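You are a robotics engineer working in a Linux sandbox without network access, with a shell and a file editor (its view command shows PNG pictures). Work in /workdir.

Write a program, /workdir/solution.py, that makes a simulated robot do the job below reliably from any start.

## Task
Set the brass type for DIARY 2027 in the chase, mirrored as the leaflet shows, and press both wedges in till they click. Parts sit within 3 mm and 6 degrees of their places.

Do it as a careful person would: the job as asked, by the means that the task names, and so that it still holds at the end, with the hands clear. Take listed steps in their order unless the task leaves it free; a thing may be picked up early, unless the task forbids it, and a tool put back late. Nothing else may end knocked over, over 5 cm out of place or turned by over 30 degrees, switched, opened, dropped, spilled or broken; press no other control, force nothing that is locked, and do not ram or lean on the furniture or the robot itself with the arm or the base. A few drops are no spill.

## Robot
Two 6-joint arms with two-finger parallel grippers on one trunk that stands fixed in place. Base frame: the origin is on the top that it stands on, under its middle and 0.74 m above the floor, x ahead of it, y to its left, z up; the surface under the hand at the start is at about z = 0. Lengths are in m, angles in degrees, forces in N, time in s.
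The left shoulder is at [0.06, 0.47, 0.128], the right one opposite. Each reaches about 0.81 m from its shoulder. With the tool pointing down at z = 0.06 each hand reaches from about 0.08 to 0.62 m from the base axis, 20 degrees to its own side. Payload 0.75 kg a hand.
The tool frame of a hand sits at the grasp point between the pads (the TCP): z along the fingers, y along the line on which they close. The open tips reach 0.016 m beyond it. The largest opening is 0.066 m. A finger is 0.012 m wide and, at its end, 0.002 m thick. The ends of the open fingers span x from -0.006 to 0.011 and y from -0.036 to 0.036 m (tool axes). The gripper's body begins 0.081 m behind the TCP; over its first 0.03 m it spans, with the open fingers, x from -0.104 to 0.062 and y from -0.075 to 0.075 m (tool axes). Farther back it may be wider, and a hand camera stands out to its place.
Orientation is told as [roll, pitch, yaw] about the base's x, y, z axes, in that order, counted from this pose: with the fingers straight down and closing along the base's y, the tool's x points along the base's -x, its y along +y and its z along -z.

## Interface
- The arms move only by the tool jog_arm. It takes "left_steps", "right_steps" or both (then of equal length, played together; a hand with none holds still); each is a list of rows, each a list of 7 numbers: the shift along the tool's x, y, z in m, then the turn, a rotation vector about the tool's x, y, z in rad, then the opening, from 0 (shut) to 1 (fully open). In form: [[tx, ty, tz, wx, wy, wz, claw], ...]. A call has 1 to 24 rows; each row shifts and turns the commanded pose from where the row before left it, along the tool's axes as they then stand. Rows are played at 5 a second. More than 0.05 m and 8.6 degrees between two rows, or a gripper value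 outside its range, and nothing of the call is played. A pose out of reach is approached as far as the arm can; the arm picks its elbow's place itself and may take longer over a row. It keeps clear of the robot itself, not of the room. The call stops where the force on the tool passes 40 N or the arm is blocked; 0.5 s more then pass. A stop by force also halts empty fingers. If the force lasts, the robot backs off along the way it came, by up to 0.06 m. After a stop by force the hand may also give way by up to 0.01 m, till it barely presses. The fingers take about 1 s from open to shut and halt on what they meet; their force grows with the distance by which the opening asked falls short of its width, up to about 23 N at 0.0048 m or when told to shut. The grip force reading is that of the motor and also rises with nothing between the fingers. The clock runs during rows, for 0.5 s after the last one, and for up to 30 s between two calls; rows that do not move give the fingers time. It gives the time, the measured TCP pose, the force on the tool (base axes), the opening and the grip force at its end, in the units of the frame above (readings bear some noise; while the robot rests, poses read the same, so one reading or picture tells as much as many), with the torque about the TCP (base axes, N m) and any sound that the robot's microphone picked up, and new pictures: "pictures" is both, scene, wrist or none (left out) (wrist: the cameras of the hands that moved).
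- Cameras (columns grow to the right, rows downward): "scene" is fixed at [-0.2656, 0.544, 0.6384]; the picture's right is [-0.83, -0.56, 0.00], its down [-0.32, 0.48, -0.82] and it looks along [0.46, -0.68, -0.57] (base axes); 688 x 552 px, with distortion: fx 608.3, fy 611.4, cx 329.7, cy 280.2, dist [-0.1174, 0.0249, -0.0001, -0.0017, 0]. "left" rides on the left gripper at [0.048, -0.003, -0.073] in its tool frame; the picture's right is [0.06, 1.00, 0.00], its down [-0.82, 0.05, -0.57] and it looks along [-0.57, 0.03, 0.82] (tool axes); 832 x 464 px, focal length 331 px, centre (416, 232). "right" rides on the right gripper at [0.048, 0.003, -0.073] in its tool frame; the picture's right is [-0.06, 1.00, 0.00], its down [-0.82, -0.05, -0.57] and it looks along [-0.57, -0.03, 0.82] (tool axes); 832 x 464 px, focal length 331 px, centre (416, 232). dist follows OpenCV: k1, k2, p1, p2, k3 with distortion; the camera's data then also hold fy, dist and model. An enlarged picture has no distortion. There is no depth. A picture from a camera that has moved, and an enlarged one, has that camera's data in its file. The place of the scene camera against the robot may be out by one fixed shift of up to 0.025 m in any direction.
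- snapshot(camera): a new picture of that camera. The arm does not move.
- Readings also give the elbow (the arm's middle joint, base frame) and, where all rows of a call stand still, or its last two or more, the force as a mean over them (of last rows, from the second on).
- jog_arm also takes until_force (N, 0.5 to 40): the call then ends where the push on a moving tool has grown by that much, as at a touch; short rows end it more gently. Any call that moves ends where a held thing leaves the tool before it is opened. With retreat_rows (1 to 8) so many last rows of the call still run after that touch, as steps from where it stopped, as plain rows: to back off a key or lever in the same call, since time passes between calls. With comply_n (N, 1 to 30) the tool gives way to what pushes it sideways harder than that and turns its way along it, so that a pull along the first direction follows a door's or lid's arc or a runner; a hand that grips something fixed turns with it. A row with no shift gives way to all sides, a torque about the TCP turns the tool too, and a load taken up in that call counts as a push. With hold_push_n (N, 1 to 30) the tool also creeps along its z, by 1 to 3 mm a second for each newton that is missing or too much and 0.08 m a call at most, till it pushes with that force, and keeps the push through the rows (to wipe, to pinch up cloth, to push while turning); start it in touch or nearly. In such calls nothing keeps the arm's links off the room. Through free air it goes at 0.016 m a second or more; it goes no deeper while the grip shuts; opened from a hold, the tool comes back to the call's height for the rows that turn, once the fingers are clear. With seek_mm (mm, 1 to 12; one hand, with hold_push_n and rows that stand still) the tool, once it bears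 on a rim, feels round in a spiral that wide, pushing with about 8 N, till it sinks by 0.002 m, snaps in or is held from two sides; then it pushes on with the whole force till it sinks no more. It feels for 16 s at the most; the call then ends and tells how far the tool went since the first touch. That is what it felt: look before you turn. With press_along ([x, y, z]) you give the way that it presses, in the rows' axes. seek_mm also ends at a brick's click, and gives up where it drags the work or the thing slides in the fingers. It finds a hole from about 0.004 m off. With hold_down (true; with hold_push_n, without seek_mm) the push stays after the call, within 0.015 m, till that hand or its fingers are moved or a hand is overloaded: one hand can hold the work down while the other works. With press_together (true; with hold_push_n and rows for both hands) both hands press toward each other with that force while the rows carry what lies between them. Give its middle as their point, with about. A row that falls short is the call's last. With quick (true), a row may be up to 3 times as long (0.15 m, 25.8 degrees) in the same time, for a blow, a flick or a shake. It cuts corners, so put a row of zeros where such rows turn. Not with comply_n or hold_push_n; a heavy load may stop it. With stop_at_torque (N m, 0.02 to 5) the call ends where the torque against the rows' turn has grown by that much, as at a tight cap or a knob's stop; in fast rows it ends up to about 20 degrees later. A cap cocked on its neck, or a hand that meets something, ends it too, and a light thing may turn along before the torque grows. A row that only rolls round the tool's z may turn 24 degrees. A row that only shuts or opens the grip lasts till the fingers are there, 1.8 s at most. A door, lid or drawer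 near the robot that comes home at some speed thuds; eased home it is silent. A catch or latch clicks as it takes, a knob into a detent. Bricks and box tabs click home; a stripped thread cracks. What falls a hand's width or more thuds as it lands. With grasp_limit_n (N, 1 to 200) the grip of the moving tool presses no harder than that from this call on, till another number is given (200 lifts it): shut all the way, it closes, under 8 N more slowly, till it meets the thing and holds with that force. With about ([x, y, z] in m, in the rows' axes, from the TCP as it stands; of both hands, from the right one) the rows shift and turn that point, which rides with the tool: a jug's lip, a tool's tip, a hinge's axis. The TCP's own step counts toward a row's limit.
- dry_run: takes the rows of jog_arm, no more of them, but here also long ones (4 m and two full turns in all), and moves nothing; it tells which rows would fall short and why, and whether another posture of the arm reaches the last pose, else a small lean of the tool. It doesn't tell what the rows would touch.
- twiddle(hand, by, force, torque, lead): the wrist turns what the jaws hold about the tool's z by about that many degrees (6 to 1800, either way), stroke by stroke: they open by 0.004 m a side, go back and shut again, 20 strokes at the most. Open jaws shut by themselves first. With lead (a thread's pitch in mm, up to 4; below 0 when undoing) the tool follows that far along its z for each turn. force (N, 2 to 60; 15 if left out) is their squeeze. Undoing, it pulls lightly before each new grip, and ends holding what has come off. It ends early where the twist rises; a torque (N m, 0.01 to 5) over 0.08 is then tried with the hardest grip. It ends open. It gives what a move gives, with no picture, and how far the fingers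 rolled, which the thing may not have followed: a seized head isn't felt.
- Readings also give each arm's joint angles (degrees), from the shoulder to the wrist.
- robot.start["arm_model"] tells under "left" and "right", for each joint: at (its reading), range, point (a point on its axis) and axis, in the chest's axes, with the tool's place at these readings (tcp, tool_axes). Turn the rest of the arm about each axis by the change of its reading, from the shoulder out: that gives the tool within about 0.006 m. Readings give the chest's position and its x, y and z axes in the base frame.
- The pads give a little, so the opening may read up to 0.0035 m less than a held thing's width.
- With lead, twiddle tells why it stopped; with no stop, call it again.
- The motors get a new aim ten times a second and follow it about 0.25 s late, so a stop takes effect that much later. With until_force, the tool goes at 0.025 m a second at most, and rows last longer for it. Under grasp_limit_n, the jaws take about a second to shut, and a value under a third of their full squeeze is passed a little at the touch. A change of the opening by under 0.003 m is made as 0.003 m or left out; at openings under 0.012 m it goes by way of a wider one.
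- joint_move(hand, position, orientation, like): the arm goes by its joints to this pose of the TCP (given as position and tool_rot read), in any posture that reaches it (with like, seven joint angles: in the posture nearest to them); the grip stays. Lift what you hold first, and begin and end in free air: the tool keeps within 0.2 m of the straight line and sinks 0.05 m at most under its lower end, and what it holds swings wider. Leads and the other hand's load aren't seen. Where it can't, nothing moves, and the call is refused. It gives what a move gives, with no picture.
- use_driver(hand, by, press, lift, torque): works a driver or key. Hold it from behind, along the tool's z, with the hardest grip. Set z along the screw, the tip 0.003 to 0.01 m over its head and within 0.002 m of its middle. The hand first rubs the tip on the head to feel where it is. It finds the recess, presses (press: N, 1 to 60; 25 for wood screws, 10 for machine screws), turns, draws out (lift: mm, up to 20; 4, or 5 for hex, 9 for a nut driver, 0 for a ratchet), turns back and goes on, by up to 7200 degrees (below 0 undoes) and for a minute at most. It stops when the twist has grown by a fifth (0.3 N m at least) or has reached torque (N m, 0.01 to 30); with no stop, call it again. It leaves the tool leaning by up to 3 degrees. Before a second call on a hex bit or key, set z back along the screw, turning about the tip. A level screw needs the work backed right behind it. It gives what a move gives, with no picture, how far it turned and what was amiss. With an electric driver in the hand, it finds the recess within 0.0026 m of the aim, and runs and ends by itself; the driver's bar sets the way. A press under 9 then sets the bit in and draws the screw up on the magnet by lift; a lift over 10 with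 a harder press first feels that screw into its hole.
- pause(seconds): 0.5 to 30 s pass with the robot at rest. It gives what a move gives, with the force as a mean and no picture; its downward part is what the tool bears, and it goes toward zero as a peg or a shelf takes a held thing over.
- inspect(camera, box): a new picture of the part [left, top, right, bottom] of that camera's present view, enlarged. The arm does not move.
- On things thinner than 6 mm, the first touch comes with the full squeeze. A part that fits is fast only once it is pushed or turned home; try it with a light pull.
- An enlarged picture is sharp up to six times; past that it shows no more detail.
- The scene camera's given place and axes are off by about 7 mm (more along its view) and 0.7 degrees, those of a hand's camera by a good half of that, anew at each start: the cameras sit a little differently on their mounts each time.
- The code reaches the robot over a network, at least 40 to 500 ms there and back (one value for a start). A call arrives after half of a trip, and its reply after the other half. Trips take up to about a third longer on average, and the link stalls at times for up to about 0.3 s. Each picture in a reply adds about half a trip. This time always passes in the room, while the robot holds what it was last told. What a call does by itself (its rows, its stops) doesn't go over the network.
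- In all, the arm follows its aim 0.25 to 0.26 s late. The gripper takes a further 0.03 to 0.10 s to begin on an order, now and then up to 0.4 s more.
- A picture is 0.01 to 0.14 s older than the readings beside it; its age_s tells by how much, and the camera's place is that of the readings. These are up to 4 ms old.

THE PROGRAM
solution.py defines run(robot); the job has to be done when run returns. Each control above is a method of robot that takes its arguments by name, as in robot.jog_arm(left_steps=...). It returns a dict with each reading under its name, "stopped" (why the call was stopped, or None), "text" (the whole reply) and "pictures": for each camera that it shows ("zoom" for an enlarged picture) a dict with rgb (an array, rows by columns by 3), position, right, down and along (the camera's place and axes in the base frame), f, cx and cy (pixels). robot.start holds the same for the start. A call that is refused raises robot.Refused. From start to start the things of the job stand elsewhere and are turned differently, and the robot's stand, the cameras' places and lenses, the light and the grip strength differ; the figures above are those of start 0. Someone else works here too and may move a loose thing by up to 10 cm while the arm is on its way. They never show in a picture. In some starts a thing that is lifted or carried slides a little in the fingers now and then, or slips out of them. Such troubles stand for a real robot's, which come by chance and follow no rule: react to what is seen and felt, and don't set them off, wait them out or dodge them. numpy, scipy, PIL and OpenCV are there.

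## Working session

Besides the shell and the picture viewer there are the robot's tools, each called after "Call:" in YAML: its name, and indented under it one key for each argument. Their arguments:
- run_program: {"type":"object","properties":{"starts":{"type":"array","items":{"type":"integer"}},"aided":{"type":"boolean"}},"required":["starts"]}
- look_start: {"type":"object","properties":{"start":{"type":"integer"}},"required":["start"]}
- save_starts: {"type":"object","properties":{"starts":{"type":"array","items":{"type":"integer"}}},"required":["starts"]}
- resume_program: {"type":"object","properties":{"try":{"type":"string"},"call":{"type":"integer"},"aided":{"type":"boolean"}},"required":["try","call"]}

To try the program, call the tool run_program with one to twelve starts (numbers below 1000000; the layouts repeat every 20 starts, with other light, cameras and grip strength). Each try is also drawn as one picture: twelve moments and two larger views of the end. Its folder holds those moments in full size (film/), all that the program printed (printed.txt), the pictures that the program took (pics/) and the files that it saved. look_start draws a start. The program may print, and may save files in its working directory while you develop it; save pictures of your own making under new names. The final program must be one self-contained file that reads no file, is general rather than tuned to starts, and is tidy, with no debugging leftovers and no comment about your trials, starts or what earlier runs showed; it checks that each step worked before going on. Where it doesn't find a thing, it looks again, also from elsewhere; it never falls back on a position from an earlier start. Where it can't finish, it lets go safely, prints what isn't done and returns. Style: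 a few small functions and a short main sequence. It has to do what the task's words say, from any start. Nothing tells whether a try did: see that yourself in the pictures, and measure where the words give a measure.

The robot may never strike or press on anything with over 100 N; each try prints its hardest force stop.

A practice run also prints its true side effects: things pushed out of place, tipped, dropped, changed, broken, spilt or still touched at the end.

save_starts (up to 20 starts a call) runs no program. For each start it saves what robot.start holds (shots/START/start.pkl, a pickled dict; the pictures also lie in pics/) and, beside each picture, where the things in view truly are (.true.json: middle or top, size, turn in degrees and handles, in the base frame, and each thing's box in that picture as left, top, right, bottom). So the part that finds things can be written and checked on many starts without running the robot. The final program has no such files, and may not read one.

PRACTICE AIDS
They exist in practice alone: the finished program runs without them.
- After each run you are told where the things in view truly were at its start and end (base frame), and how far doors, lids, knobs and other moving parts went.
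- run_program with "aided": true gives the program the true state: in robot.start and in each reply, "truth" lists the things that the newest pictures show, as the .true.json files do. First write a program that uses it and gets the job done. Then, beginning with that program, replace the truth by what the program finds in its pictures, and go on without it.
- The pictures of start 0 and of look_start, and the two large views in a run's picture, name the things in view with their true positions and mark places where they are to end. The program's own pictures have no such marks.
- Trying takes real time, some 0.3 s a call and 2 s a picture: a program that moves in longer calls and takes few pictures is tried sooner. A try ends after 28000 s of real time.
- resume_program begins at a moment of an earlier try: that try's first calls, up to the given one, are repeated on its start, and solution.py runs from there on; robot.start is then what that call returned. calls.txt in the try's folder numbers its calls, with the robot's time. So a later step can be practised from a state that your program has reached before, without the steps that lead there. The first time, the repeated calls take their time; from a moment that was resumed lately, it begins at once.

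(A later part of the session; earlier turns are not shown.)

```bash
cd /workdir && cat parts/60_chase.py parts/62_plan_view.py parts/64_pieces.py parts/70_bench.py
```

```text
# ---------------------------------------------------------------- finding the chase, calibrating on it

def blobs(mask, smallest):
    """The pixels (column, row) of each patch of a mask."""
    _, labels, stats, _ = cv2.connectedComponentsWithStats(mask.astype(np.uint8))
    return [np.argwhere(labels[y:y + h, x:x + w] == k)[:, ::-1] + [x, y]
            for k, (x, y, w, h, area) in enumerate(stats) if k and area >= smallest]


def oblong(points):
    """The middle, the long and short side and the heading of the rectangle round some points."""
    middle, sides, angle = cv2.minAreaRect((points[:, :2] / MM).astype(np.float32))
    return np.array(middle) * MM, max(sides) * MM, min(sides) * MM, (angle + 90 * (sides[1] > sides[0])) * DEG


def doubt(view, flat, height, tilt, yaw):
    """Turns the doubts about a pose in the base frame into a prior in the camera's frame."""
    axes = np.kron(np.eye(2), view.camera[:3, :3])
    return axes.T @ np.diag(1 / np.array([flat, flat, height, tilt, tilt, yaw]) ** 2) @ axes


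def spot_chase(view):
    """Finds the chase by its red label; gives the best fit in the camera's frame, or None."""
    red = (view.redness - 0.6 * view.yellowness > 0.36) & (view.free > 0)
    gap = int(view.f / view.camera[2, 3] * 5 * MM) | 1
    fits = []
    for pixels in blobs(cv2.morphologyEx(red.astype(np.uint8), cv2.MORPH_CLOSE, np.ones((gap, gap))), 60):
        middle, long, short, along = oblong(view.on_plane(pixels, 20 * MM))
        if 45 * MM < long < 78 * MM and 6 * MM < short < 16 * MM:
            for yaw in (along, along + np.pi):
                guess = inverse(view.camera) @ shift(*middle) @ turn(Z, yaw) @ shift(y=-42 * MM)
                guess[:3, 3] *= np.clip(59.5 * MM / long, 0.9, 1.1)
                rough = fit_shape(view, SHAPES["chase"], guess, 7 * MM, (15 * MM, 4 * DEG), tries=60)
                fits.append(fit_shape(view, SHAPES["chase"], rough.pose, 2 * MM))
    return max((fit for fit in fits if fit.score > 0.3 and fit.seen > 70), key=lambda fit: fit.score * fit.seen,
               default=None)


def locate_fingers(arm, views):
    """Finds where the camera sits against the fingertips."""
    fits = []
    for view in views:
        view.free[:] = 1
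        fits.append(fit_shape(view, finger_shape(FULL_OPENING), inverse(arm.mount), 9 * MM, (6 * MM, 0.3 * DEG), tries=200))
    fits = sorted(fits, key=lambda fit: -fit.score)[:len(fits) // 2 + 1]
    steps = [step_between(fits[0].pose, fit.pose) for fit in fits]
    arm.mount = inverse(nudge(fits[0].pose, np.median(steps, axis=0)))
    for view in views:
        arm.orient(view)


def solve_offsets(arms, sightings, chase):
    """Finds the joint offsets that make all sightings of the chase agree; gives its pose and their misfits."""
    sizes = np.r_[np.radians([2.5, 1.5, 1.5, 5, 3, 5]), [0.7 * MM] * 3, [0.3 * DEG] * 3]
    floor = np.diag(np.r_[0.25 * MM, 0.25 * MM, 0.5 * MM, 0.6 * DEG, 0.6 * DEG, 0.15 * DEG] ** 2)
    weights = [np.linalg.cholesky(np.linalg.inv(4 * np.linalg.inv(fit.information) + floor)).T for _, fit in sightings]

    def adopt(values):
        for arm, errors in zip(arms, values[3:].reshape(len(arms), -1) * sizes):
            arm.offsets, arm.tip = errors[:6], nudge(TIP, errors[6:])
        return nudge(chase, np.r_[values[:2] * 0.05, 0, 0, 0, values[2] * 0.2])

    def misfits(values):
        where = adopt(values)
        return np.array([weight @ step_between(fit.pose, inverse(view.arm.grip(view.joints) @ view.arm.mount) @ where)
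                         for (view, fit), weight in zip(sightings, weights)])

    values, trust = np.zeros(3 + len(sizes) * len(arms)), np.ones((len(sightings), 1))
    for _ in range(5):
        values = least_squares(lambda v: np.r_[(misfits(v) * trust).ravel(), v], values, max_nfev=4).x
        errors = norm(misfits(values), axis=1)
        trust = 1 / np.sqrt(1 + (errors[:, None] / max(3, 0.7 * np.median(errors))) ** 2)
    return adopt(values), errors


# ---------------------------------------------------------------- trays and leaflet

CELL = 2 * MM
CHART = np.dstack(np.meshgrid(np.arange(-0.1, 0.72, CELL), np.arange(-0.66, 0.66, CELL), indexing="ij"))


def from_above(view, image, grid, height):
    """Lays an image of a view on a grid at some height; also tells where the view covers the grid."""
    points = apply(inverse(view.camera), np.dstack([grid, np.full(grid.shape[:2], height)]))
    pixels = np.clip(view.pixel(points), -9, 9999)
    seen = sample(cv2.erode(view.free, np.ones((5, 5)), borderValue=0), pixels, cv2.INTER_NEAREST) > 0
    return sample(image, pixels), seen & (points[..., 2] > 0)


def chart(views, measure, height):
    """The mean over all views of a measure, laid on the table."""
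    total, count = np.zeros((2,) + CHART.shape[:2])
    for view in views:
        values, seen = from_above(view, measure(view).astype(np.float32), CHART, height)
        total += values * seen
        count += seen
    return total / np.maximum(count, 1)


def spot_trays(views):
    wood = chart(views, lambda view: (view.redness > 0.2) & (view.yellowness < view.redness + 0.25), 10 * MM) > 0.5
    wood = cv2.morphologyEx(wood.astype(np.uint8), cv2.MORPH_CLOSE, np.ones((5, 5)))
    solid = cv2.morphologyEx(wood, cv2.MORPH_OPEN, np.ones((15, 15)))
    patches = [oblong(CHART[cells[:, 1], cells[:, 0]]) for cells in blobs(solid, 4000)]
    return [shift(*middle) @ turn(Z, yaw) for middle, long, short, yaw in patches
            if abs(long - 0.25) < 0.04 and abs(short - 0.15) < 0.03]


def spot_leaflet(views):
    """Finds the leaflet's lower edge: the nearest long line where grey shade gives way to paper."""
    grey = chart(views, lambda view: view.grey, 0)
    rise = np.gradient(chart(views, lambda view: view.log[..., 1], 0), axis=0)
    edge = np.clip(cv2.dilate(rise, np.ones((3, 1))) / 0.06, 0, 1) * cv2.erode(grey, np.ones((7, 1)))
    lines = []
    for slope in np.arange(-0.26, 0.26, 0.005):
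        shear = np.array([[1, 0, 0], [slope, 1, -slope * CHART.shape[1] / 2]])
        support = cv2.blur(cv2.warpAffine(edge, shear, CHART.shape[1::-1]), (int(0.42 / CELL), 1))
        for row in np.flatnonzero((support.max(1) > 0.5) & (CHART[:, 0, 0] > 0.36)):
            x, y = CHART[row, support[row].argmax()]
            lines.append((support[row].max(), x - slope * y, y, slope))
    if not lines:
        return None
    best = max(lines)[0]
    nearest = min(x for support, x, _, _ in lines if support > 0.8 * best)
    _, x, y, slope = max(line for line in lines if line[1] < nearest + 8 * MM)
    return shift(x, y) @ turn(Z, np.arctan(slope))


# ---------------------------------------------------------------- spotting the loose pieces

PATCH = np.dstack(np.meshgrid(*[np.linspace(-16, 16, 41) * MM] * 2))


def standardised(image):
    return unit((image - image.mean()).ravel())


@functools.lru_cache
def face_templates():
    """Each face at each heading, about its centre of area: names, poses of the type, and images."""
    entries = []
    for name, yaw in itertools.product(FACES, np.radians(range(0, 360, 10))):
        image = np.zeros((205, 205), np.float32)
        rings = [points * MM @ spin(2, yaw)[:2, :2].T for points in SHAPES[name].rings]
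        cv2.fillPoly(image, [np.int32(np.rint(points / (0.16 * MM) + 102)) for points in rings], 1)
        image = cv2.GaussianBlur(cv2.resize(image, (41, 41), interpolation=cv2.INTER_AREA), (0, 0), 0.9)
        centre = np.average(PATCH, (0, 1), np.dstack([image] * 2))
        image = sample(image, (PATCH + centre) / (0.8 * MM) + 20)
        entries.append((name, shift(*-centre) @ turn(Z, yaw), standardised(image)))
    return [np.array(column) for column in zip(*entries)]


def read_face(view, pixels, height):
    """Names the face that shines in a patch of brass: gives the likeness, the name and the type's pose."""
    shine = np.zeros(view.free.shape, np.float32)
    green = view.smooth[pixels[:, 1], pixels[:, 0], 1]
    shine[pixels[:, 1], pixels[:, 0]] = weights = np.maximum(green - 0.42 * green.max(), 0)
    centre = np.average(view.on_plane(pixels, height), 0, weights)
    names, places, images = face_templates()
    likeness = images @ standardised(cv2.GaussianBlur(from_above(view, shine, PATCH + centre[:2], height)[0], (0, 0), 0.6))
    best = likeness.argmax()
    return likeness[best], str(names[best]), shift(*centre - 11.5 * MM * Z) @ places[best]


def patches(bench, view, mask, height):
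    """The whole patches of a mask that have the size of a piece, with their middles on the bench."""
    gap = int(view.f / view.camera[2, 3] * 4 * MM) | 1
    inner = cv2.erode(view.free, np.ones((5, 5)), borderValue=0)
    for pixels in blobs(cv2.morphologyEx(mask.astype(np.uint8), cv2.MORPH_CLOSE, np.ones((gap, gap))), 4 * gap ** 2):
        floor = bench.floor(view.on_plane(pixels.mean(0), height))
        middle, long, short, _ = oblong(view.on_plane(pixels, floor + height))
        spot = np.r_[middle, floor + height]
        if (inner[pixels[:, 1], pixels[:, 0]].all() and 14 * MM < long < 65 * MM and short > 7 * MM
                and unit(view.camera[:3, 3] - spot)[2] > 0.6 and bench.open_ground(spot)):
            yield pixels, spot


def piece_at(name, place, merit):
    return SimpleNamespace(name=name, pose=place, merit=merit, known=False)


def alike(name, a, b, angle=15 * DEG):
    return any(gap_between(a @ twin, b)[1] < angle for twin in SHAPES[name].twins)


@functools.lru_cache
def postures(name):
    """The ways in which a piece can rest on the origin, in steps of 30 degrees."""
    sides = [np.eye(4)] + [turn(axis, angle * DEG) for axis, angle in ((Y, 90), (Y, -90), (X, 90), (X, -90), (X, 180))]
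    found = []
    for side, yaw in itertools.product(sides, range(0, 360, 30)):
        place = shift(z=np.abs(side[2, :3]) @ SHAPES[name].half) @ turn(Z, yaw * DEG) @ side
        if not any(alike(name, place, other) for other in found):
            found.append(place)
    return np.array(found)


def best_match(view, name, guesses):
    fits = [fit_shape(view, SHAPES[name], inverse(view.camera) @ guess, 6 * MM,
                      doubt(view, 8 * MM, 4 * MM, 5 * DEG, 10 * DEG)) for guess in guesses]
    best = max(fits, key=lambda fit: fit.score)
    return piece_at(name, view.camera @ best.pose, best.score)


def spot_coloured(bench, view):
    """Wedges, types with a face that can be read, and other brass."""
    for pixels, spot in patches(bench, view, view.redness - 0.6 * view.yellowness > 0.42, 8 * MM):
        wedge = best_match(view, "wedge", shift(*spot - 8 * MM * Z) @ postures("wedge"))
        if wedge.merit > 0.33:
            yield wedge
    for pixels, spot in patches(bench, view, view.yellowness - view.redness > 0.24, 12 * MM):
        likeness, name, place = read_face(view, pixels, spot[2] + 11 * MM)
        yield piece_at(name, place, likeness) if likeness > 0.8 else piece_at("brass", shift(*spot), likeness / 2)


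def quad_likeness(view):
    """High where grey is surrounded by edges of two directions."""
    slope = np.dstack(np.gradient(cv2.GaussianBlur(view.log[..., 1], (0, 0), 0.8)))
    size = norm(slope, axis=2, keepdims=True)
    a, b = np.moveaxis(unit(slope) * size ** 2 / (size ** 2 + 0.012 ** 2), 2, 0)
    width = view.f / view.camera[2, 3] * 11 * MM
    aa, bb, ab = [cv2.GaussianBlur(product, (0, 0), width) for product in (a * a, b * b, a * b)]
    plain = view.grey & (view.smooth[..., 1] > 55) & (size[..., 0] < 0.015)
    return (aa + bb - np.hypot(aa - bb, 2 * ab)) * cv2.GaussianBlur(np.float32(plain), (0, 0), width / 2)


def grey_on_top(view, place):
    spots = place[:3, 3] + [(x, y, 10 * MM) for x, y in PATCH[12:29:2, 12:29:2].reshape(-1, 2)]
    pixels = view.pixel(apply(inverse(view.camera), spots))[None]
    free = sample(view.free, pixels, cv2.INTER_NEAREST) > 0
    return sample(np.float32(view.grey), pixels)[free].sum() >= 0.8 * free.sum()


def spot_quads(bench, views, others):
    """Places where the outline of the quad fits, the likeliest first."""
    likeness = chart(views, quad_likeness, 14 * MM)
    peaks = np.argwhere((likeness > 0.01) & (likeness == cv2.dilate(likeness, np.ones((11, 11)))))
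    spots = [np.r_[CHART[tuple(peak)], 0] for peak in sorted(peaks, key=lambda peak: -likeness[tuple(peak)])]
    spots = [spot + Z * (bench.floor(spot) + 10 * MM) for spot in spots
             if bench.open_ground(spot) and all(norm(spot[:2] - piece.pose[:2, 3]) > 25 * MM for piece in others)]
    quads = []
    for spot in spots[:12]:
        view = min(views, key=lambda view: norm(view.camera[:3, 3] - spot) - view.shows(spot, 20 * MM))
        quad = best_match(view, "quad", [shift(*spot) @ turn(Z, yaw * DEG) for yaw in range(0, 90, 18)])
        if quad.merit > 0.25 and grey_on_top(view, quad.pose) and bench.open_ground(quad.pose[:3, 3]):
            quads.append(quad)
    return distinct(quads)


def together(a, b):
    return norm(a.pose[:2, 3] - b.pose[:2, 3]) < 17 * MM


def distinct(pieces):
    """Keeps the best of the sightings at each place."""
    kept = []
    for piece in sorted(pieces, key=lambda piece: -piece.merit):
        if not any(together(piece, other) for other in kept):
            kept.append(piece)
    return kept


# ---------------------------------------------------------------- looking round the bench

class Bench:
    """The two arms and what is known of the things before them."""

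    def __init__(self, robot):
        self.robot, self.arms = robot, [Arm(robot, "left"), Arm(robot, "right")]
        self.chase, self.busy = None, None
        self.loose, self.placed, self.trays, self.squeezes = [], [], [], []
        self.dropped = False
        self.unseen = [block(np.eye(4), [1, 1, 0.035])]
        self.leaflet = leaflet_blocks(shift(0.44), 0.45)

    def clicks(self):
        return sum(arm.clicks for arm in self.arms)

    def blocks(self, without=None):
        return self.solids(without) + base_margins()

    def solids(self, without=None):
        blocks = fixtures() + self.unseen + self.leaflet + [item for tray in self.trays for item in tray_blocks(tray)]
        if self.chase is not None:
            blocks.append(block(self.chase @ shift(z=RIM / 2), CHASE_HALF))
        return blocks + self.pieces(without)

    def pieces(self, without=None):
        """Boxes round the pieces; the poses of those that are set count from the chase."""
        return [block(frame @ piece.pose, SHAPES[piece.name].half)
                for frame, group in ((np.eye(4), self.loose), (self.chase, self.placed))
                for piece in group if piece is not without]

    def floor(self, spot):
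        """The height of what a piece at this spot would rest on."""
        x, y = np.abs(apply(inverse(self.chase), spot)[:2])
        if x < CHASE_HALF[0] and y < CHASE_HALF[1]:
            return self.chase[2, 3] + (SLOT_FLOOR if x < SLOT_END and abs(y - SLOT_SIDE) < 7 * MM else RIM)
        inside = any(np.all(np.abs(apply(inverse(tray), spot)[:2]) < [0.125, 0.075]) for tray in self.trays)
        return 8 * MM * inside

    def room(self, spots, without=None):
        """How far spots on the table or in a tray are from anything that stands up from there."""
        standing = [item for item in self.blocks(without) if item.pose[2, 3] + item.half[2] + item.radius > 10 * MM]
        return distances(np.c_[spots[:, :2], np.full(len(spots), 10 * MM)], 0, standing, 0.1)

    def open_ground(self, spot):
        """Tells whether a loose piece could lie at a spot; on the chase it can only after a drop."""
        taken = [block(self.chase, [*CHASE_HALF[:2], 0.1])]
        if self.dropped:
            taken = [block(self.chase @ shift(y=42 * MM), [28 * MM, 0, 0.1])]
            taken += [block(self.chase @ piece.pose, SHAPES[piece.name].half - 3 * MM) for piece in self.placed]
        return (-0.08 < spot[0] < 0.64 and abs(spot[1]) < 0.6
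                and distances(np.array([[*spot[:2], 15 * MM]]), 0, fixtures()[1:] + self.leaflet + taken)[0] > 5 * MM)

    def travel(self, arm, joints):
        """Takes an arm to joint angles through free air, with the other arm out of its way."""
        if self.busy not in (None, arm):
            self.park(self.busy)
        self.busy = arm
        if not arm.synced:
            arm.sync()
        for aim in route(arm, joints, self.blocks()):
            arm.sweep(aim, 1.0 if arm.held else 1.4)

    def park(self, arm):
        self.travel(arm, arm.solve(pose(DOWN, [0.28, 0.46 * arm.side, 0.2])))
        self.busy = None


def leaflet_blocks(foot, half_width=0.215):
    """The leaflet leans back from its lower edge, which runs along the y axis of `foot`."""
    return [block(foot @ turn(Y, 27 * DEG) @ shift(0.045, 0, 0.15), [0.05, half_width, 0.155]),
            block(foot @ shift(0.14, 0, 0.05), [0.06, half_width, 0.05])]


def tray_blocks(tray):
    rims = [block(tray @ shift(x, y, 7 * MM), half) for sign in (1, -1)
            for x, y, half in ((sign * 0.122, 0, [4 * MM, 0.075, 7 * MM]), (0, sign * 0.072, [0.125, 4 * MM, 7 * MM]))]
    return rims + [block(tray @ shift(z=4 * MM), [0.125, 0.075, 4 * MM])]


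def viewpoints(bench, arm, target, distance, yaws=range(0, 360, 15), rolls=range(-30, 31, 10)):
    """Joint angles from which an arm can look at a target, and how slanting each look is."""
    yaw, roll, pitch = np.radians(list(itertools.product(yaws, rolls, range(-30, 50, 7)))).T
    grips = arm.aimed(target, distance, spin(2, yaw) @ spin(0, roll) @ spin(1, pitch) @ DOWN)
    joints = arm.solve(grips)
    slant = np.arccos(unit((grips @ arm.mount)[:, :3, 3] - target)[:, 2])
    keep = (arm.spare(joints) > 2 * DEG) & (slant < 48 * DEG)
    if keep.any():
        keep[keep] = clearance(arm, joints[keep], bench.blocks()) > 12 * MM
    return joints[keep], slant[keep]


def overview(bench, arm, target, distance=0.4):
    """A wide picture of a band of the table, or None where the arm can't get one."""
    joints, slant = viewpoints(bench, arm, np.array(target), distance, yaws=[0])
    if len(joints):
        bench.travel(arm, joints[np.argmin(slant)])
        return arm.look(1.6)


def first_sighting(bench, arm):
    spots = [(x, y * arm.side, 0.02) for y in (0.06, 0.3) for x in (0.24, 0.15, 0.33, 0.42, 0.06, 0.51)]
    for spot in ([] if bench.chase is None else [bench.chase[:3, 3]]) + spots:
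        view = overview(bench, arm, spot, 0.35)
        fit = view and spot_chase(view)
        if fit:
            return view, fit
    raise Trouble(f"the {arm.name} hand's camera does not find the chase")


def level(place):
    return shift(*place[:2, 3]) @ turn(Z, heading(place))


def tour_chase(bench, arm):
    """Looks at the chase from many postures, refining the arm's calibration on the way."""
    sightings = [first_sighting(bench, arm)]
    views = [sightings[0][0]]
    bench.chase = level(views[0].camera @ sightings[0][1].pose)
    for distance in itertools.islice(itertools.cycle((0.27, 0.21, 0.24)), 14):
        joints, slant = viewpoints(bench, arm, apply(bench.chase, [0, 0.015, 0.02]), distance)
        novelty = np.min([norm((joints - view.joints) * [1, 1.5, 1.5, 1.5, 1.5, 0.5], axis=1) for view in views], 0)
        bench.travel(arm, joints[np.argmax(novelty - 1.2 * slant ** 2 - 0.12 * norm(joints - arm.joints, axis=1))])
        views.append(arm.look(1.6))
        if len(views) in (2, 5):
            locate_fingers(arm, views)
        fit = spot_chase(views[-1])
        if fit:
            sightings.append((views[-1], fit))
            bench.chase, errors = solve_offsets([arm], sightings, bench.chase)
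            if (errors < 4).sum() >= 7:
                return [sighting for sighting, error in zip(sightings, errors) if error < 8]
    raise Trouble(f"the {arm.name} arm's views of the chase do not agree")


def calibrate(bench):
    bench.park(bench.arms[1])
    sightings = [sighting for arm in bench.arms for sighting in tour_chase(bench, arm)]
    bench.chase, errors = solve_offsets(bench.arms, sightings, bench.chase)
    note("calibrated", np.round(errors, 1))
    if np.percentile(errors, 70) > 6:
        raise Trouble("the two arms' views of the chase do not agree")


def survey_views(bench, distance=0.4, across=(0.27,), along=(0.03, 0.14, 0.25, 0.36, 0.47, 0.58)):
    arms = sorted(bench.arms, key=lambda arm: arm is not bench.busy)
    views = [overview(bench, arm, (x, y * arm.side, 0.015), distance) for arm in arms for y in across for x in along]
    return [view for view in views if view]


def take_stock(bench, views):
    """Renews the list of loose pieces where the views show the table."""
    fresh = distinct(piece for view in views for piece in spot_coloured(bench, view))
    unseen = [piece for piece in bench.loose
              if piece.name == "quad" or not any(view.shows(piece.pose[:3, 3], 22 * MM) for view in views)]
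    bench.loose = fresh + [piece for piece in unseen if not any(together(piece, other) for other in fresh)]


def survey(bench, for_quad=True, **pattern):
    views = survey_views(bench, **pattern)
    if bench.unseen:
        foot = spot_leaflet(views)
        bench.leaflet = bench.leaflet if foot is None else leaflet_blocks(foot)
        bench.trays, bench.unseen = spot_trays(views), []
    take_stock(bench, views)
    if for_quad:
        bench.loose += spot_quads(bench, views, bench.loose)[:3]
```

```bash
cd /workdir && cat parts/72_examine.py parts/80_plan.py
```

```text
# ---------------------------------------------------------------- examining a piece

QUAD_EVIDENCE = 7


def occluders(view, blocks):
    return [(inverse(view.camera) @ item.pose, -item.half, item.half) for item in blocks]


def surroundings(bench, view, piece):
    """The boxes that may hide parts of a piece: its neighbours and the bars of the chase."""
    bars = [block(bench.chase @ shift((x0 + x1) / 2, (y0 + y1) / 2), [(x1 - x0) / 2, (y1 - y0) / 2, RIM])
            for x0, x1, y0, y1 in CHASE_BARS]
    near = [item for item in bench.pieces(piece) + bars if norm(item.pose[:3, 3] - piece.pose[:3, 3]) < 0.08]
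    return occluders(view, [block(item.pose, item.half - 0.7 * MM) for item in near])


def laid_flat(bench, view, name, place):
    """The nearest pose, along the line of sight, in which a piece rests on one of its sides."""
    up = place[:3, np.abs(place[2, :3]).argmax()]
    axes = rotation_of(np.cross(up * np.sign(up[2]), Z)) @ place[:3, :3]
    height = bench.floor(place[:3, 3]) + np.abs(axes[2]) @ SHAPES[name].half
    return pose(axes, view.on_plane(view.pixel(apply(inverse(view.camera), place[:3, 3])), height))


def may_lean(bench, place):
    """Tells whether anything stands near enough to a piece to prop it up."""
    itself = min(bench.loose, key=lambda piece: gap_between(piece.pose, place)[0], default=None)
    return bench.room(place[None, :3, 3], itself)[0] < 19 * MM


def fit_piece(bench, view, name, guess, boxes):
    """Fits a piece as resting flat, or as leaning on something where that is clearly better."""
    shape, to_camera = SHAPES[name], inverse(view.camera)
    free = fit_shape(view, shape, to_camera @ guess, 11 * MM, doubt(view, 10 * MM, 4 * MM, 10 * DEG, 12 * DEG), boxes, 120)
    flat = fit_shape(view, shape, to_camera @ laid_flat(bench, view, name, view.camera @ free.pose), 3 * MM,
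                     doubt(view, 4 * MM, 2 * MM, 0.5 * DEG, 10 * DEG), boxes)
    fit = free if flat.score < 0.88 * free.score and may_lean(bench, view.camera @ free.pose) else flat
    found = piece_at(name, view.camera @ fit.pose, fit.score)
    found.evidence = (fit.score - 0.2) * fit.seen * (1 if fit is flat else 0.85)
    if name in FACES:
        relief = np.concatenate([np.linspace(a, b, 6) for a, b in ring(shape.rings[0])])
        pixels = view.pixel(apply(fit.pose, np.c_[relief, np.full(len(relief), 10.8)] * MM))[None]
        redness, yellowness = sample(view.redness, pixels), sample(view.yellowness, pixels)
        found.evidence += 15 * np.mean((redness < 0.24) & (yellowness - redness > 0.25))
    if name == "quad" and not grey_on_top(view, found.pose):
        found.merit = found.evidence = 0
    return found


def polish(bench, view, piece, boxes, rounds=8):
    """Fits a piece again and again from slightly shaken poses, and keeps the best."""
    rng = np.random.default_rng(0)
    best = fit_piece(bench, view, piece.name, piece.pose, boxes)
    for _ in range(rounds):
        guess = nudge(best.pose, rng.normal(0, [3 * MM, 3 * MM, 3 * MM, 10 * DEG, 10 * DEG, 6 * DEG]))
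        best = max(best, fit_piece(bench, view, piece.name, guess, boxes), key=lambda fit: fit.evidence)
    return best


def home_in(bench, view, quad):
    """Searches round a guess at the quad's place, since from afar a rim or shadow beside it can be taken for it."""
    spots = [quad.pose[:3, 3] + [x, y, 0] for x, y in itertools.product(np.linspace(-32, 32, 6) * MM, repeat=2)]
    best = max((fit_piece(bench, view, "quad", shift(*spot[:2], bench.floor(spot) + 10 * MM) @ turn(Z, yaw * DEG), ())
                for spot in spots for yaw in (0, 22, 45, 68)), key=lambda fit: fit.evidence)
    if best.evidence > QUAD_EVIDENCE:
        quad.pose = best.pose
        bench.loose = [piece for piece in bench.loose if piece is quad or not together(piece, quad)]


def believable(found):
    """Less of a fit will do for a type that lies on its side, whose face hardly shows."""
    return found.merit > (0.17 if found.name in FACES and found.pose[2, 2] < 0.7 else 0.26)


def approach(bench, spot, earlier=()):
    """Brings a camera close to a spot, from another side than the earlier views; gives its arm, or None."""
    options = []
    for arm, distance in itertools.product(bench.arms, (0.19, 0.26)):
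        joints, slant = viewpoints(bench, arm, spot, distance, range(0, 360, 30), (-20, 0, 20))
        sights = unit((arm.grip(joints) @ arm.mount)[:, :3, 3] - spot)
        novelty = np.min([norm(sights - unit(view.camera[:3, 3] - spot), axis=1) for view in earlier] or [0], 0)
        costs = (np.abs(slant - 0.3) - 2 * novelty + 4 * distance + 0.05 * norm(joints - arm.joints, axis=1)
                 + norm(spot - arm.shoulder) + 0.1 * (arm is not bench.busy))
        options += [(cost, arm, angles) for cost, angles in zip(costs, joints)]
    if not options:
        return None
    _, arm, joints = min(options, key=lambda option: option[0])
    bench.travel(arm, joints)
    return arm


def close_up(arm, spot, width=0.13):
    ahead = apply(inverse(arm.grip() @ arm.mount), spot)
    zoom = np.clip(arm.frame[0] * ahead[2] / arm.focal / width, 2, 6)
    return arm.look(zoom, ahead[:2] / ahead[2] * arm.focal + arm.frame / 2)


def leaders(rivals, totals):
    """The few best rivals that differ from one another, and their evidence."""
    order = np.argsort(-totals)
    order = [k for n, k in enumerate(order)
             if not any(alike(rivals[k].name, rivals[k].pose, rivals[j].pose, 30 * DEG) for j in order[:n])]
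    return [rivals[k] for k in order[:5]], totals[order[:5]]


def examine(bench, arm, piece, name):
    """Tells whether a piece is the one named, and if so measures its pose, looking from more sides while in doubt."""
    spot = piece.pose[:3, 3]
    views = [close_up(arm, spot)]
    tilts = [np.eye(4)]
    if may_lean(bench, piece.pose):
        tilts += [shift(z=5 * MM) @ turn(axis, 25 * DEG) for axis in (X, -X, Y, -Y)]
    guesses = [piece.pose] if piece.name in FACES else [shift(*spot[:2], bench.floor(spot)) @ tilt @ posture
                                                        for tilt in tilts for posture in postures(name)]
    boxes = surroundings(bench, views[0], piece)
    rivals = [fit_piece(bench, views[0], name, guess, boxes) for guess in guesses]
    rivals, totals = leaders(rivals, np.array([rival.evidence for rival in rivals]))
    totals[:] = 0
    while True:
        fits = [polish(bench, views[-1], rival, boxes) for rival in rivals]
        rivals = [max(fit, rival, key=lambda one: one.evidence) for fit, rival in zip(fits, rivals)]
        rivals, totals = leaders(rivals, totals + [fit.evidence for fit in fits])
        note("   examine", name, views[-1].number, np.round(totals, 1), np.round([r.merit for r in rivals],2), show(rivals[0].pose))
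        faint = totals[0] < len(views) * (QUAD_EVIDENCE if name == "quad" else 3)
        if len(rivals) == 1 or totals[0] - totals[1] > 4 or faint or len(views) == 4:
            break
        views.append(close_up(approach(bench, spot, views) or arm, spot))
        boxes = surroundings(bench, views[-1], piece)
    best = rivals[0]
    if not (believable(best) and bench.open_ground(best.pose[:3, 3])) or (name == "quad" and (faint or best.merit < 0.42)):
        return False
    piece.name, piece.pose = name, best.pose
    return True


# ---------------------------------------------------------------- choosing a grip

HOVER, POISED, PLAY = 45 * MM, 15 * MM, 13 * MM
Move = collections.namedtuple("Move", "arm grip play seat stop")


@functools.lru_cache
def grips_for(name):
    """Grips in a piece's frame: across each pair of its sides, coming from all round."""
    tips = shift(z={"quad": 4.5, "wedge": 5}.get(name, 3.5) * MM)
    across = [tips @ turn(Z, yaw * DEG) for yaw in (0, 90, 180, 270)] + [turn(X, 90 * DEG), turn(X, -90 * DEG)]
    return np.array([frame @ turn(Y, lean * DEG) @ pose(DOWN) for frame in across for lean in range(0, 360, 5)])


def span(name, grip):
    return round(2 * np.abs(grip[:3, 1]) @ SHAPES[name].half, 4)


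def stations(grips):
    """Where the hand has to be for a grip: backed off from it, at it, and above it."""
    return np.array([grips @ shift(z=-HOVER), grips, shift(z=HOVER) @ grips])


def effort(arm, grips):
    """Prices grips in the base frame by their lean and by the nearness of joint limits."""
    lean = np.arccos(np.clip(-grips[..., 2, 2], -1, 1))
    costs = np.full(lean.shape, np.inf)
    sane = (lean < 58 * DEG) & (np.abs(grips[..., 2, 1]) < 0.55) & (grips[..., 2, :] @ [-0.108, 0, -0.096, 1] > 0)
    spare = arm.spare(arm.solve(stations(grips[sane]))).min(0)
    costs[sane] = np.where(spare > 2 * DEG, (lean[sane] / (30 * DEG)) ** 2 + 2 * np.exp(-spare / (6 * DEG)), np.inf)
    return costs


def hazard(arm, grip, opening, blocks):
    ends = stations(grip)
    grips = np.r_[ends, (ends[::2] + 2 * grip) / 3, (2 * ends[::2] + grip) / 3]
    gap = min(hand_clearance(grips, opening, blocks).min(), forearm_clearance(arm, arm.solve(ends), blocks).min())
    return 2 * np.exp(-gap / (2 * MM)) if gap > 0.7 * MM else np.inf


def prices(bench, name, place, blocks=None, wanted=True, play=PLAY):
    """The cost, for each arm, of each grip on a piece in some pose; with blocks, what is in the way counts too."""
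    grips = grips_for(name)
    costs = np.where(wanted, [effort(arm, place @ grips) for arm in bench.arms], np.inf)
    for side, k in np.argwhere(np.isfinite(costs)) if blocks else ():
        costs[side, k] += hazard(bench.arms[side], place @ grips[k], span(name, grips[k]) + play, blocks)
    return costs


def taking_prices(bench, piece, play):
    """Prices the grips on a piece where it lies; close to an arm's base, the robot is asked what it allows."""
    lowest = piece.pose[2, 3] - np.abs(piece.pose[2, :3]) @ SHAPES[piece.name].half
    place = shift(z=max(bench.floor(piece.pose[:3, 3]) - lowest, 0)) @ piece.pose
    costs = prices(bench, piece.name, place, bench.blocks(piece), play=play)
    if np.isinf(costs).all():
        costs = prices(bench, piece.name, place, bench.solids(piece), play=play)
        for side, k in np.argwhere(np.isfinite(costs)):
            grip = grips_for(piece.name)[k]
            if not bench.arms[side].allowed(stations(place @ grip), span(piece.name, grip) + play):
                costs[side, k] = np.inf
    return costs


def blindness(arm, grips):
    """Prices grips in the chase's frame by how little of the chase the hand's camera sees past the fingers."""
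    cameras, edges = inverse(grips @ arm.mount), SHAPES["chase"].edges
    x, y, z = np.moveaxis(edges[:, :3] @ np.swapaxes(cameras[:, :3, :3], 1, 2) + cameras[:, None, :3, 3], -1, 0)
    return 6 * np.exp(-((np.abs(x) < 0.6 * z) & (-0.62 * z < y) & (y < -0.15 * z)).sum(1) / 12)


def free_places(bench, piece):
    """Poses in which a piece could be set down, well away from everything else."""
    spots = np.array([(x, y, 0) for x in np.arange(0.1, 0.48, 0.025) for y in np.arange(-0.36, 0.37, 0.025)
                      if np.hypot(x, y) > 0.15])
    room = np.minimum(bench.room(spots, piece), 50 * MM)
    chosen = []
    for spot in spots[np.argsort(0.02 * norm(spots - bench.chase[:3, 3], axis=1) - room)[:(room > 26 * MM).sum()]]:
        if all(norm(spot - other) > 0.045 for other in chosen):
            chosen.append(spot)
    steady = [posture @ twin for posture in postures(piece.name) for twin in SHAPES[piece.name].twins
              if abs(posture[2, 0 if piece.name == "wedge" else 2]) > 0.9 or piece.pose[2, 2] < -0.7]
    return [shift(*spot[:2], bench.floor(spot)) @ posture for spot in chosen for posture in steady]


def plan(bench, piece, seat, play, regrasp_cost):
    """Gives an arm, a grip, and either the seat or a pose on the table from which the seat is easier to reach."""
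    name, grips, blocks = piece.name, grips_for(piece.name), bench.blocks(piece)
    seats = [seat @ twin for twin in SHAPES[name].twins]
    taking = taking_prices(bench, piece, play)
    setting = np.array([prices(bench, name, bench.chase @ one, blocks, np.abs(grips[:, 1, 1]) > 0.9)
                        + [blindness(arm, shift(z=POISED) @ one @ grips) for arm in bench.arms] for one in seats])
    twin, side, k = np.unravel_index(np.argmin(taking + setting), setting.shape)
    best = (taking + setting).min(), Move(bench.arms[side], grips[k], play, seat=seats[twin], stop=None)
    if best[0] < regrasp_cost:
        return best[1]
    setting = setting.min(0)
    wanted = np.isfinite(taking) | np.isfinite(setting)

    def total(place, here):
        distance = norm(place[:3, 3] - bench.chase[:3, 3])
        remote = 30 - 10 * place[2, 2] * (name != "wedge") + 10 * distance
        return regrasp_cost + 2 * distance + (taking + here).min() + min((here + setting).min(), remote)

    rough = [(total(place, prices(bench, name, place, None, wanted)), place) for place in free_places(bench, piece)]
    for cost, place in sorted(rough, key=lambda option: option[0])[:150]:
        if cost + 1 >= best[0]:
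            break
        here = prices(bench, name, place, blocks, wanted)
        side, k = np.unravel_index(np.argmin(taking + here), here.shape)
        if total(place, here) < best[0]:
            best = total(place, here), Move(bench.arms[side], grips[k], play, seat=None, stop=place)
    return best[1] if best[0] < np.inf else None
```

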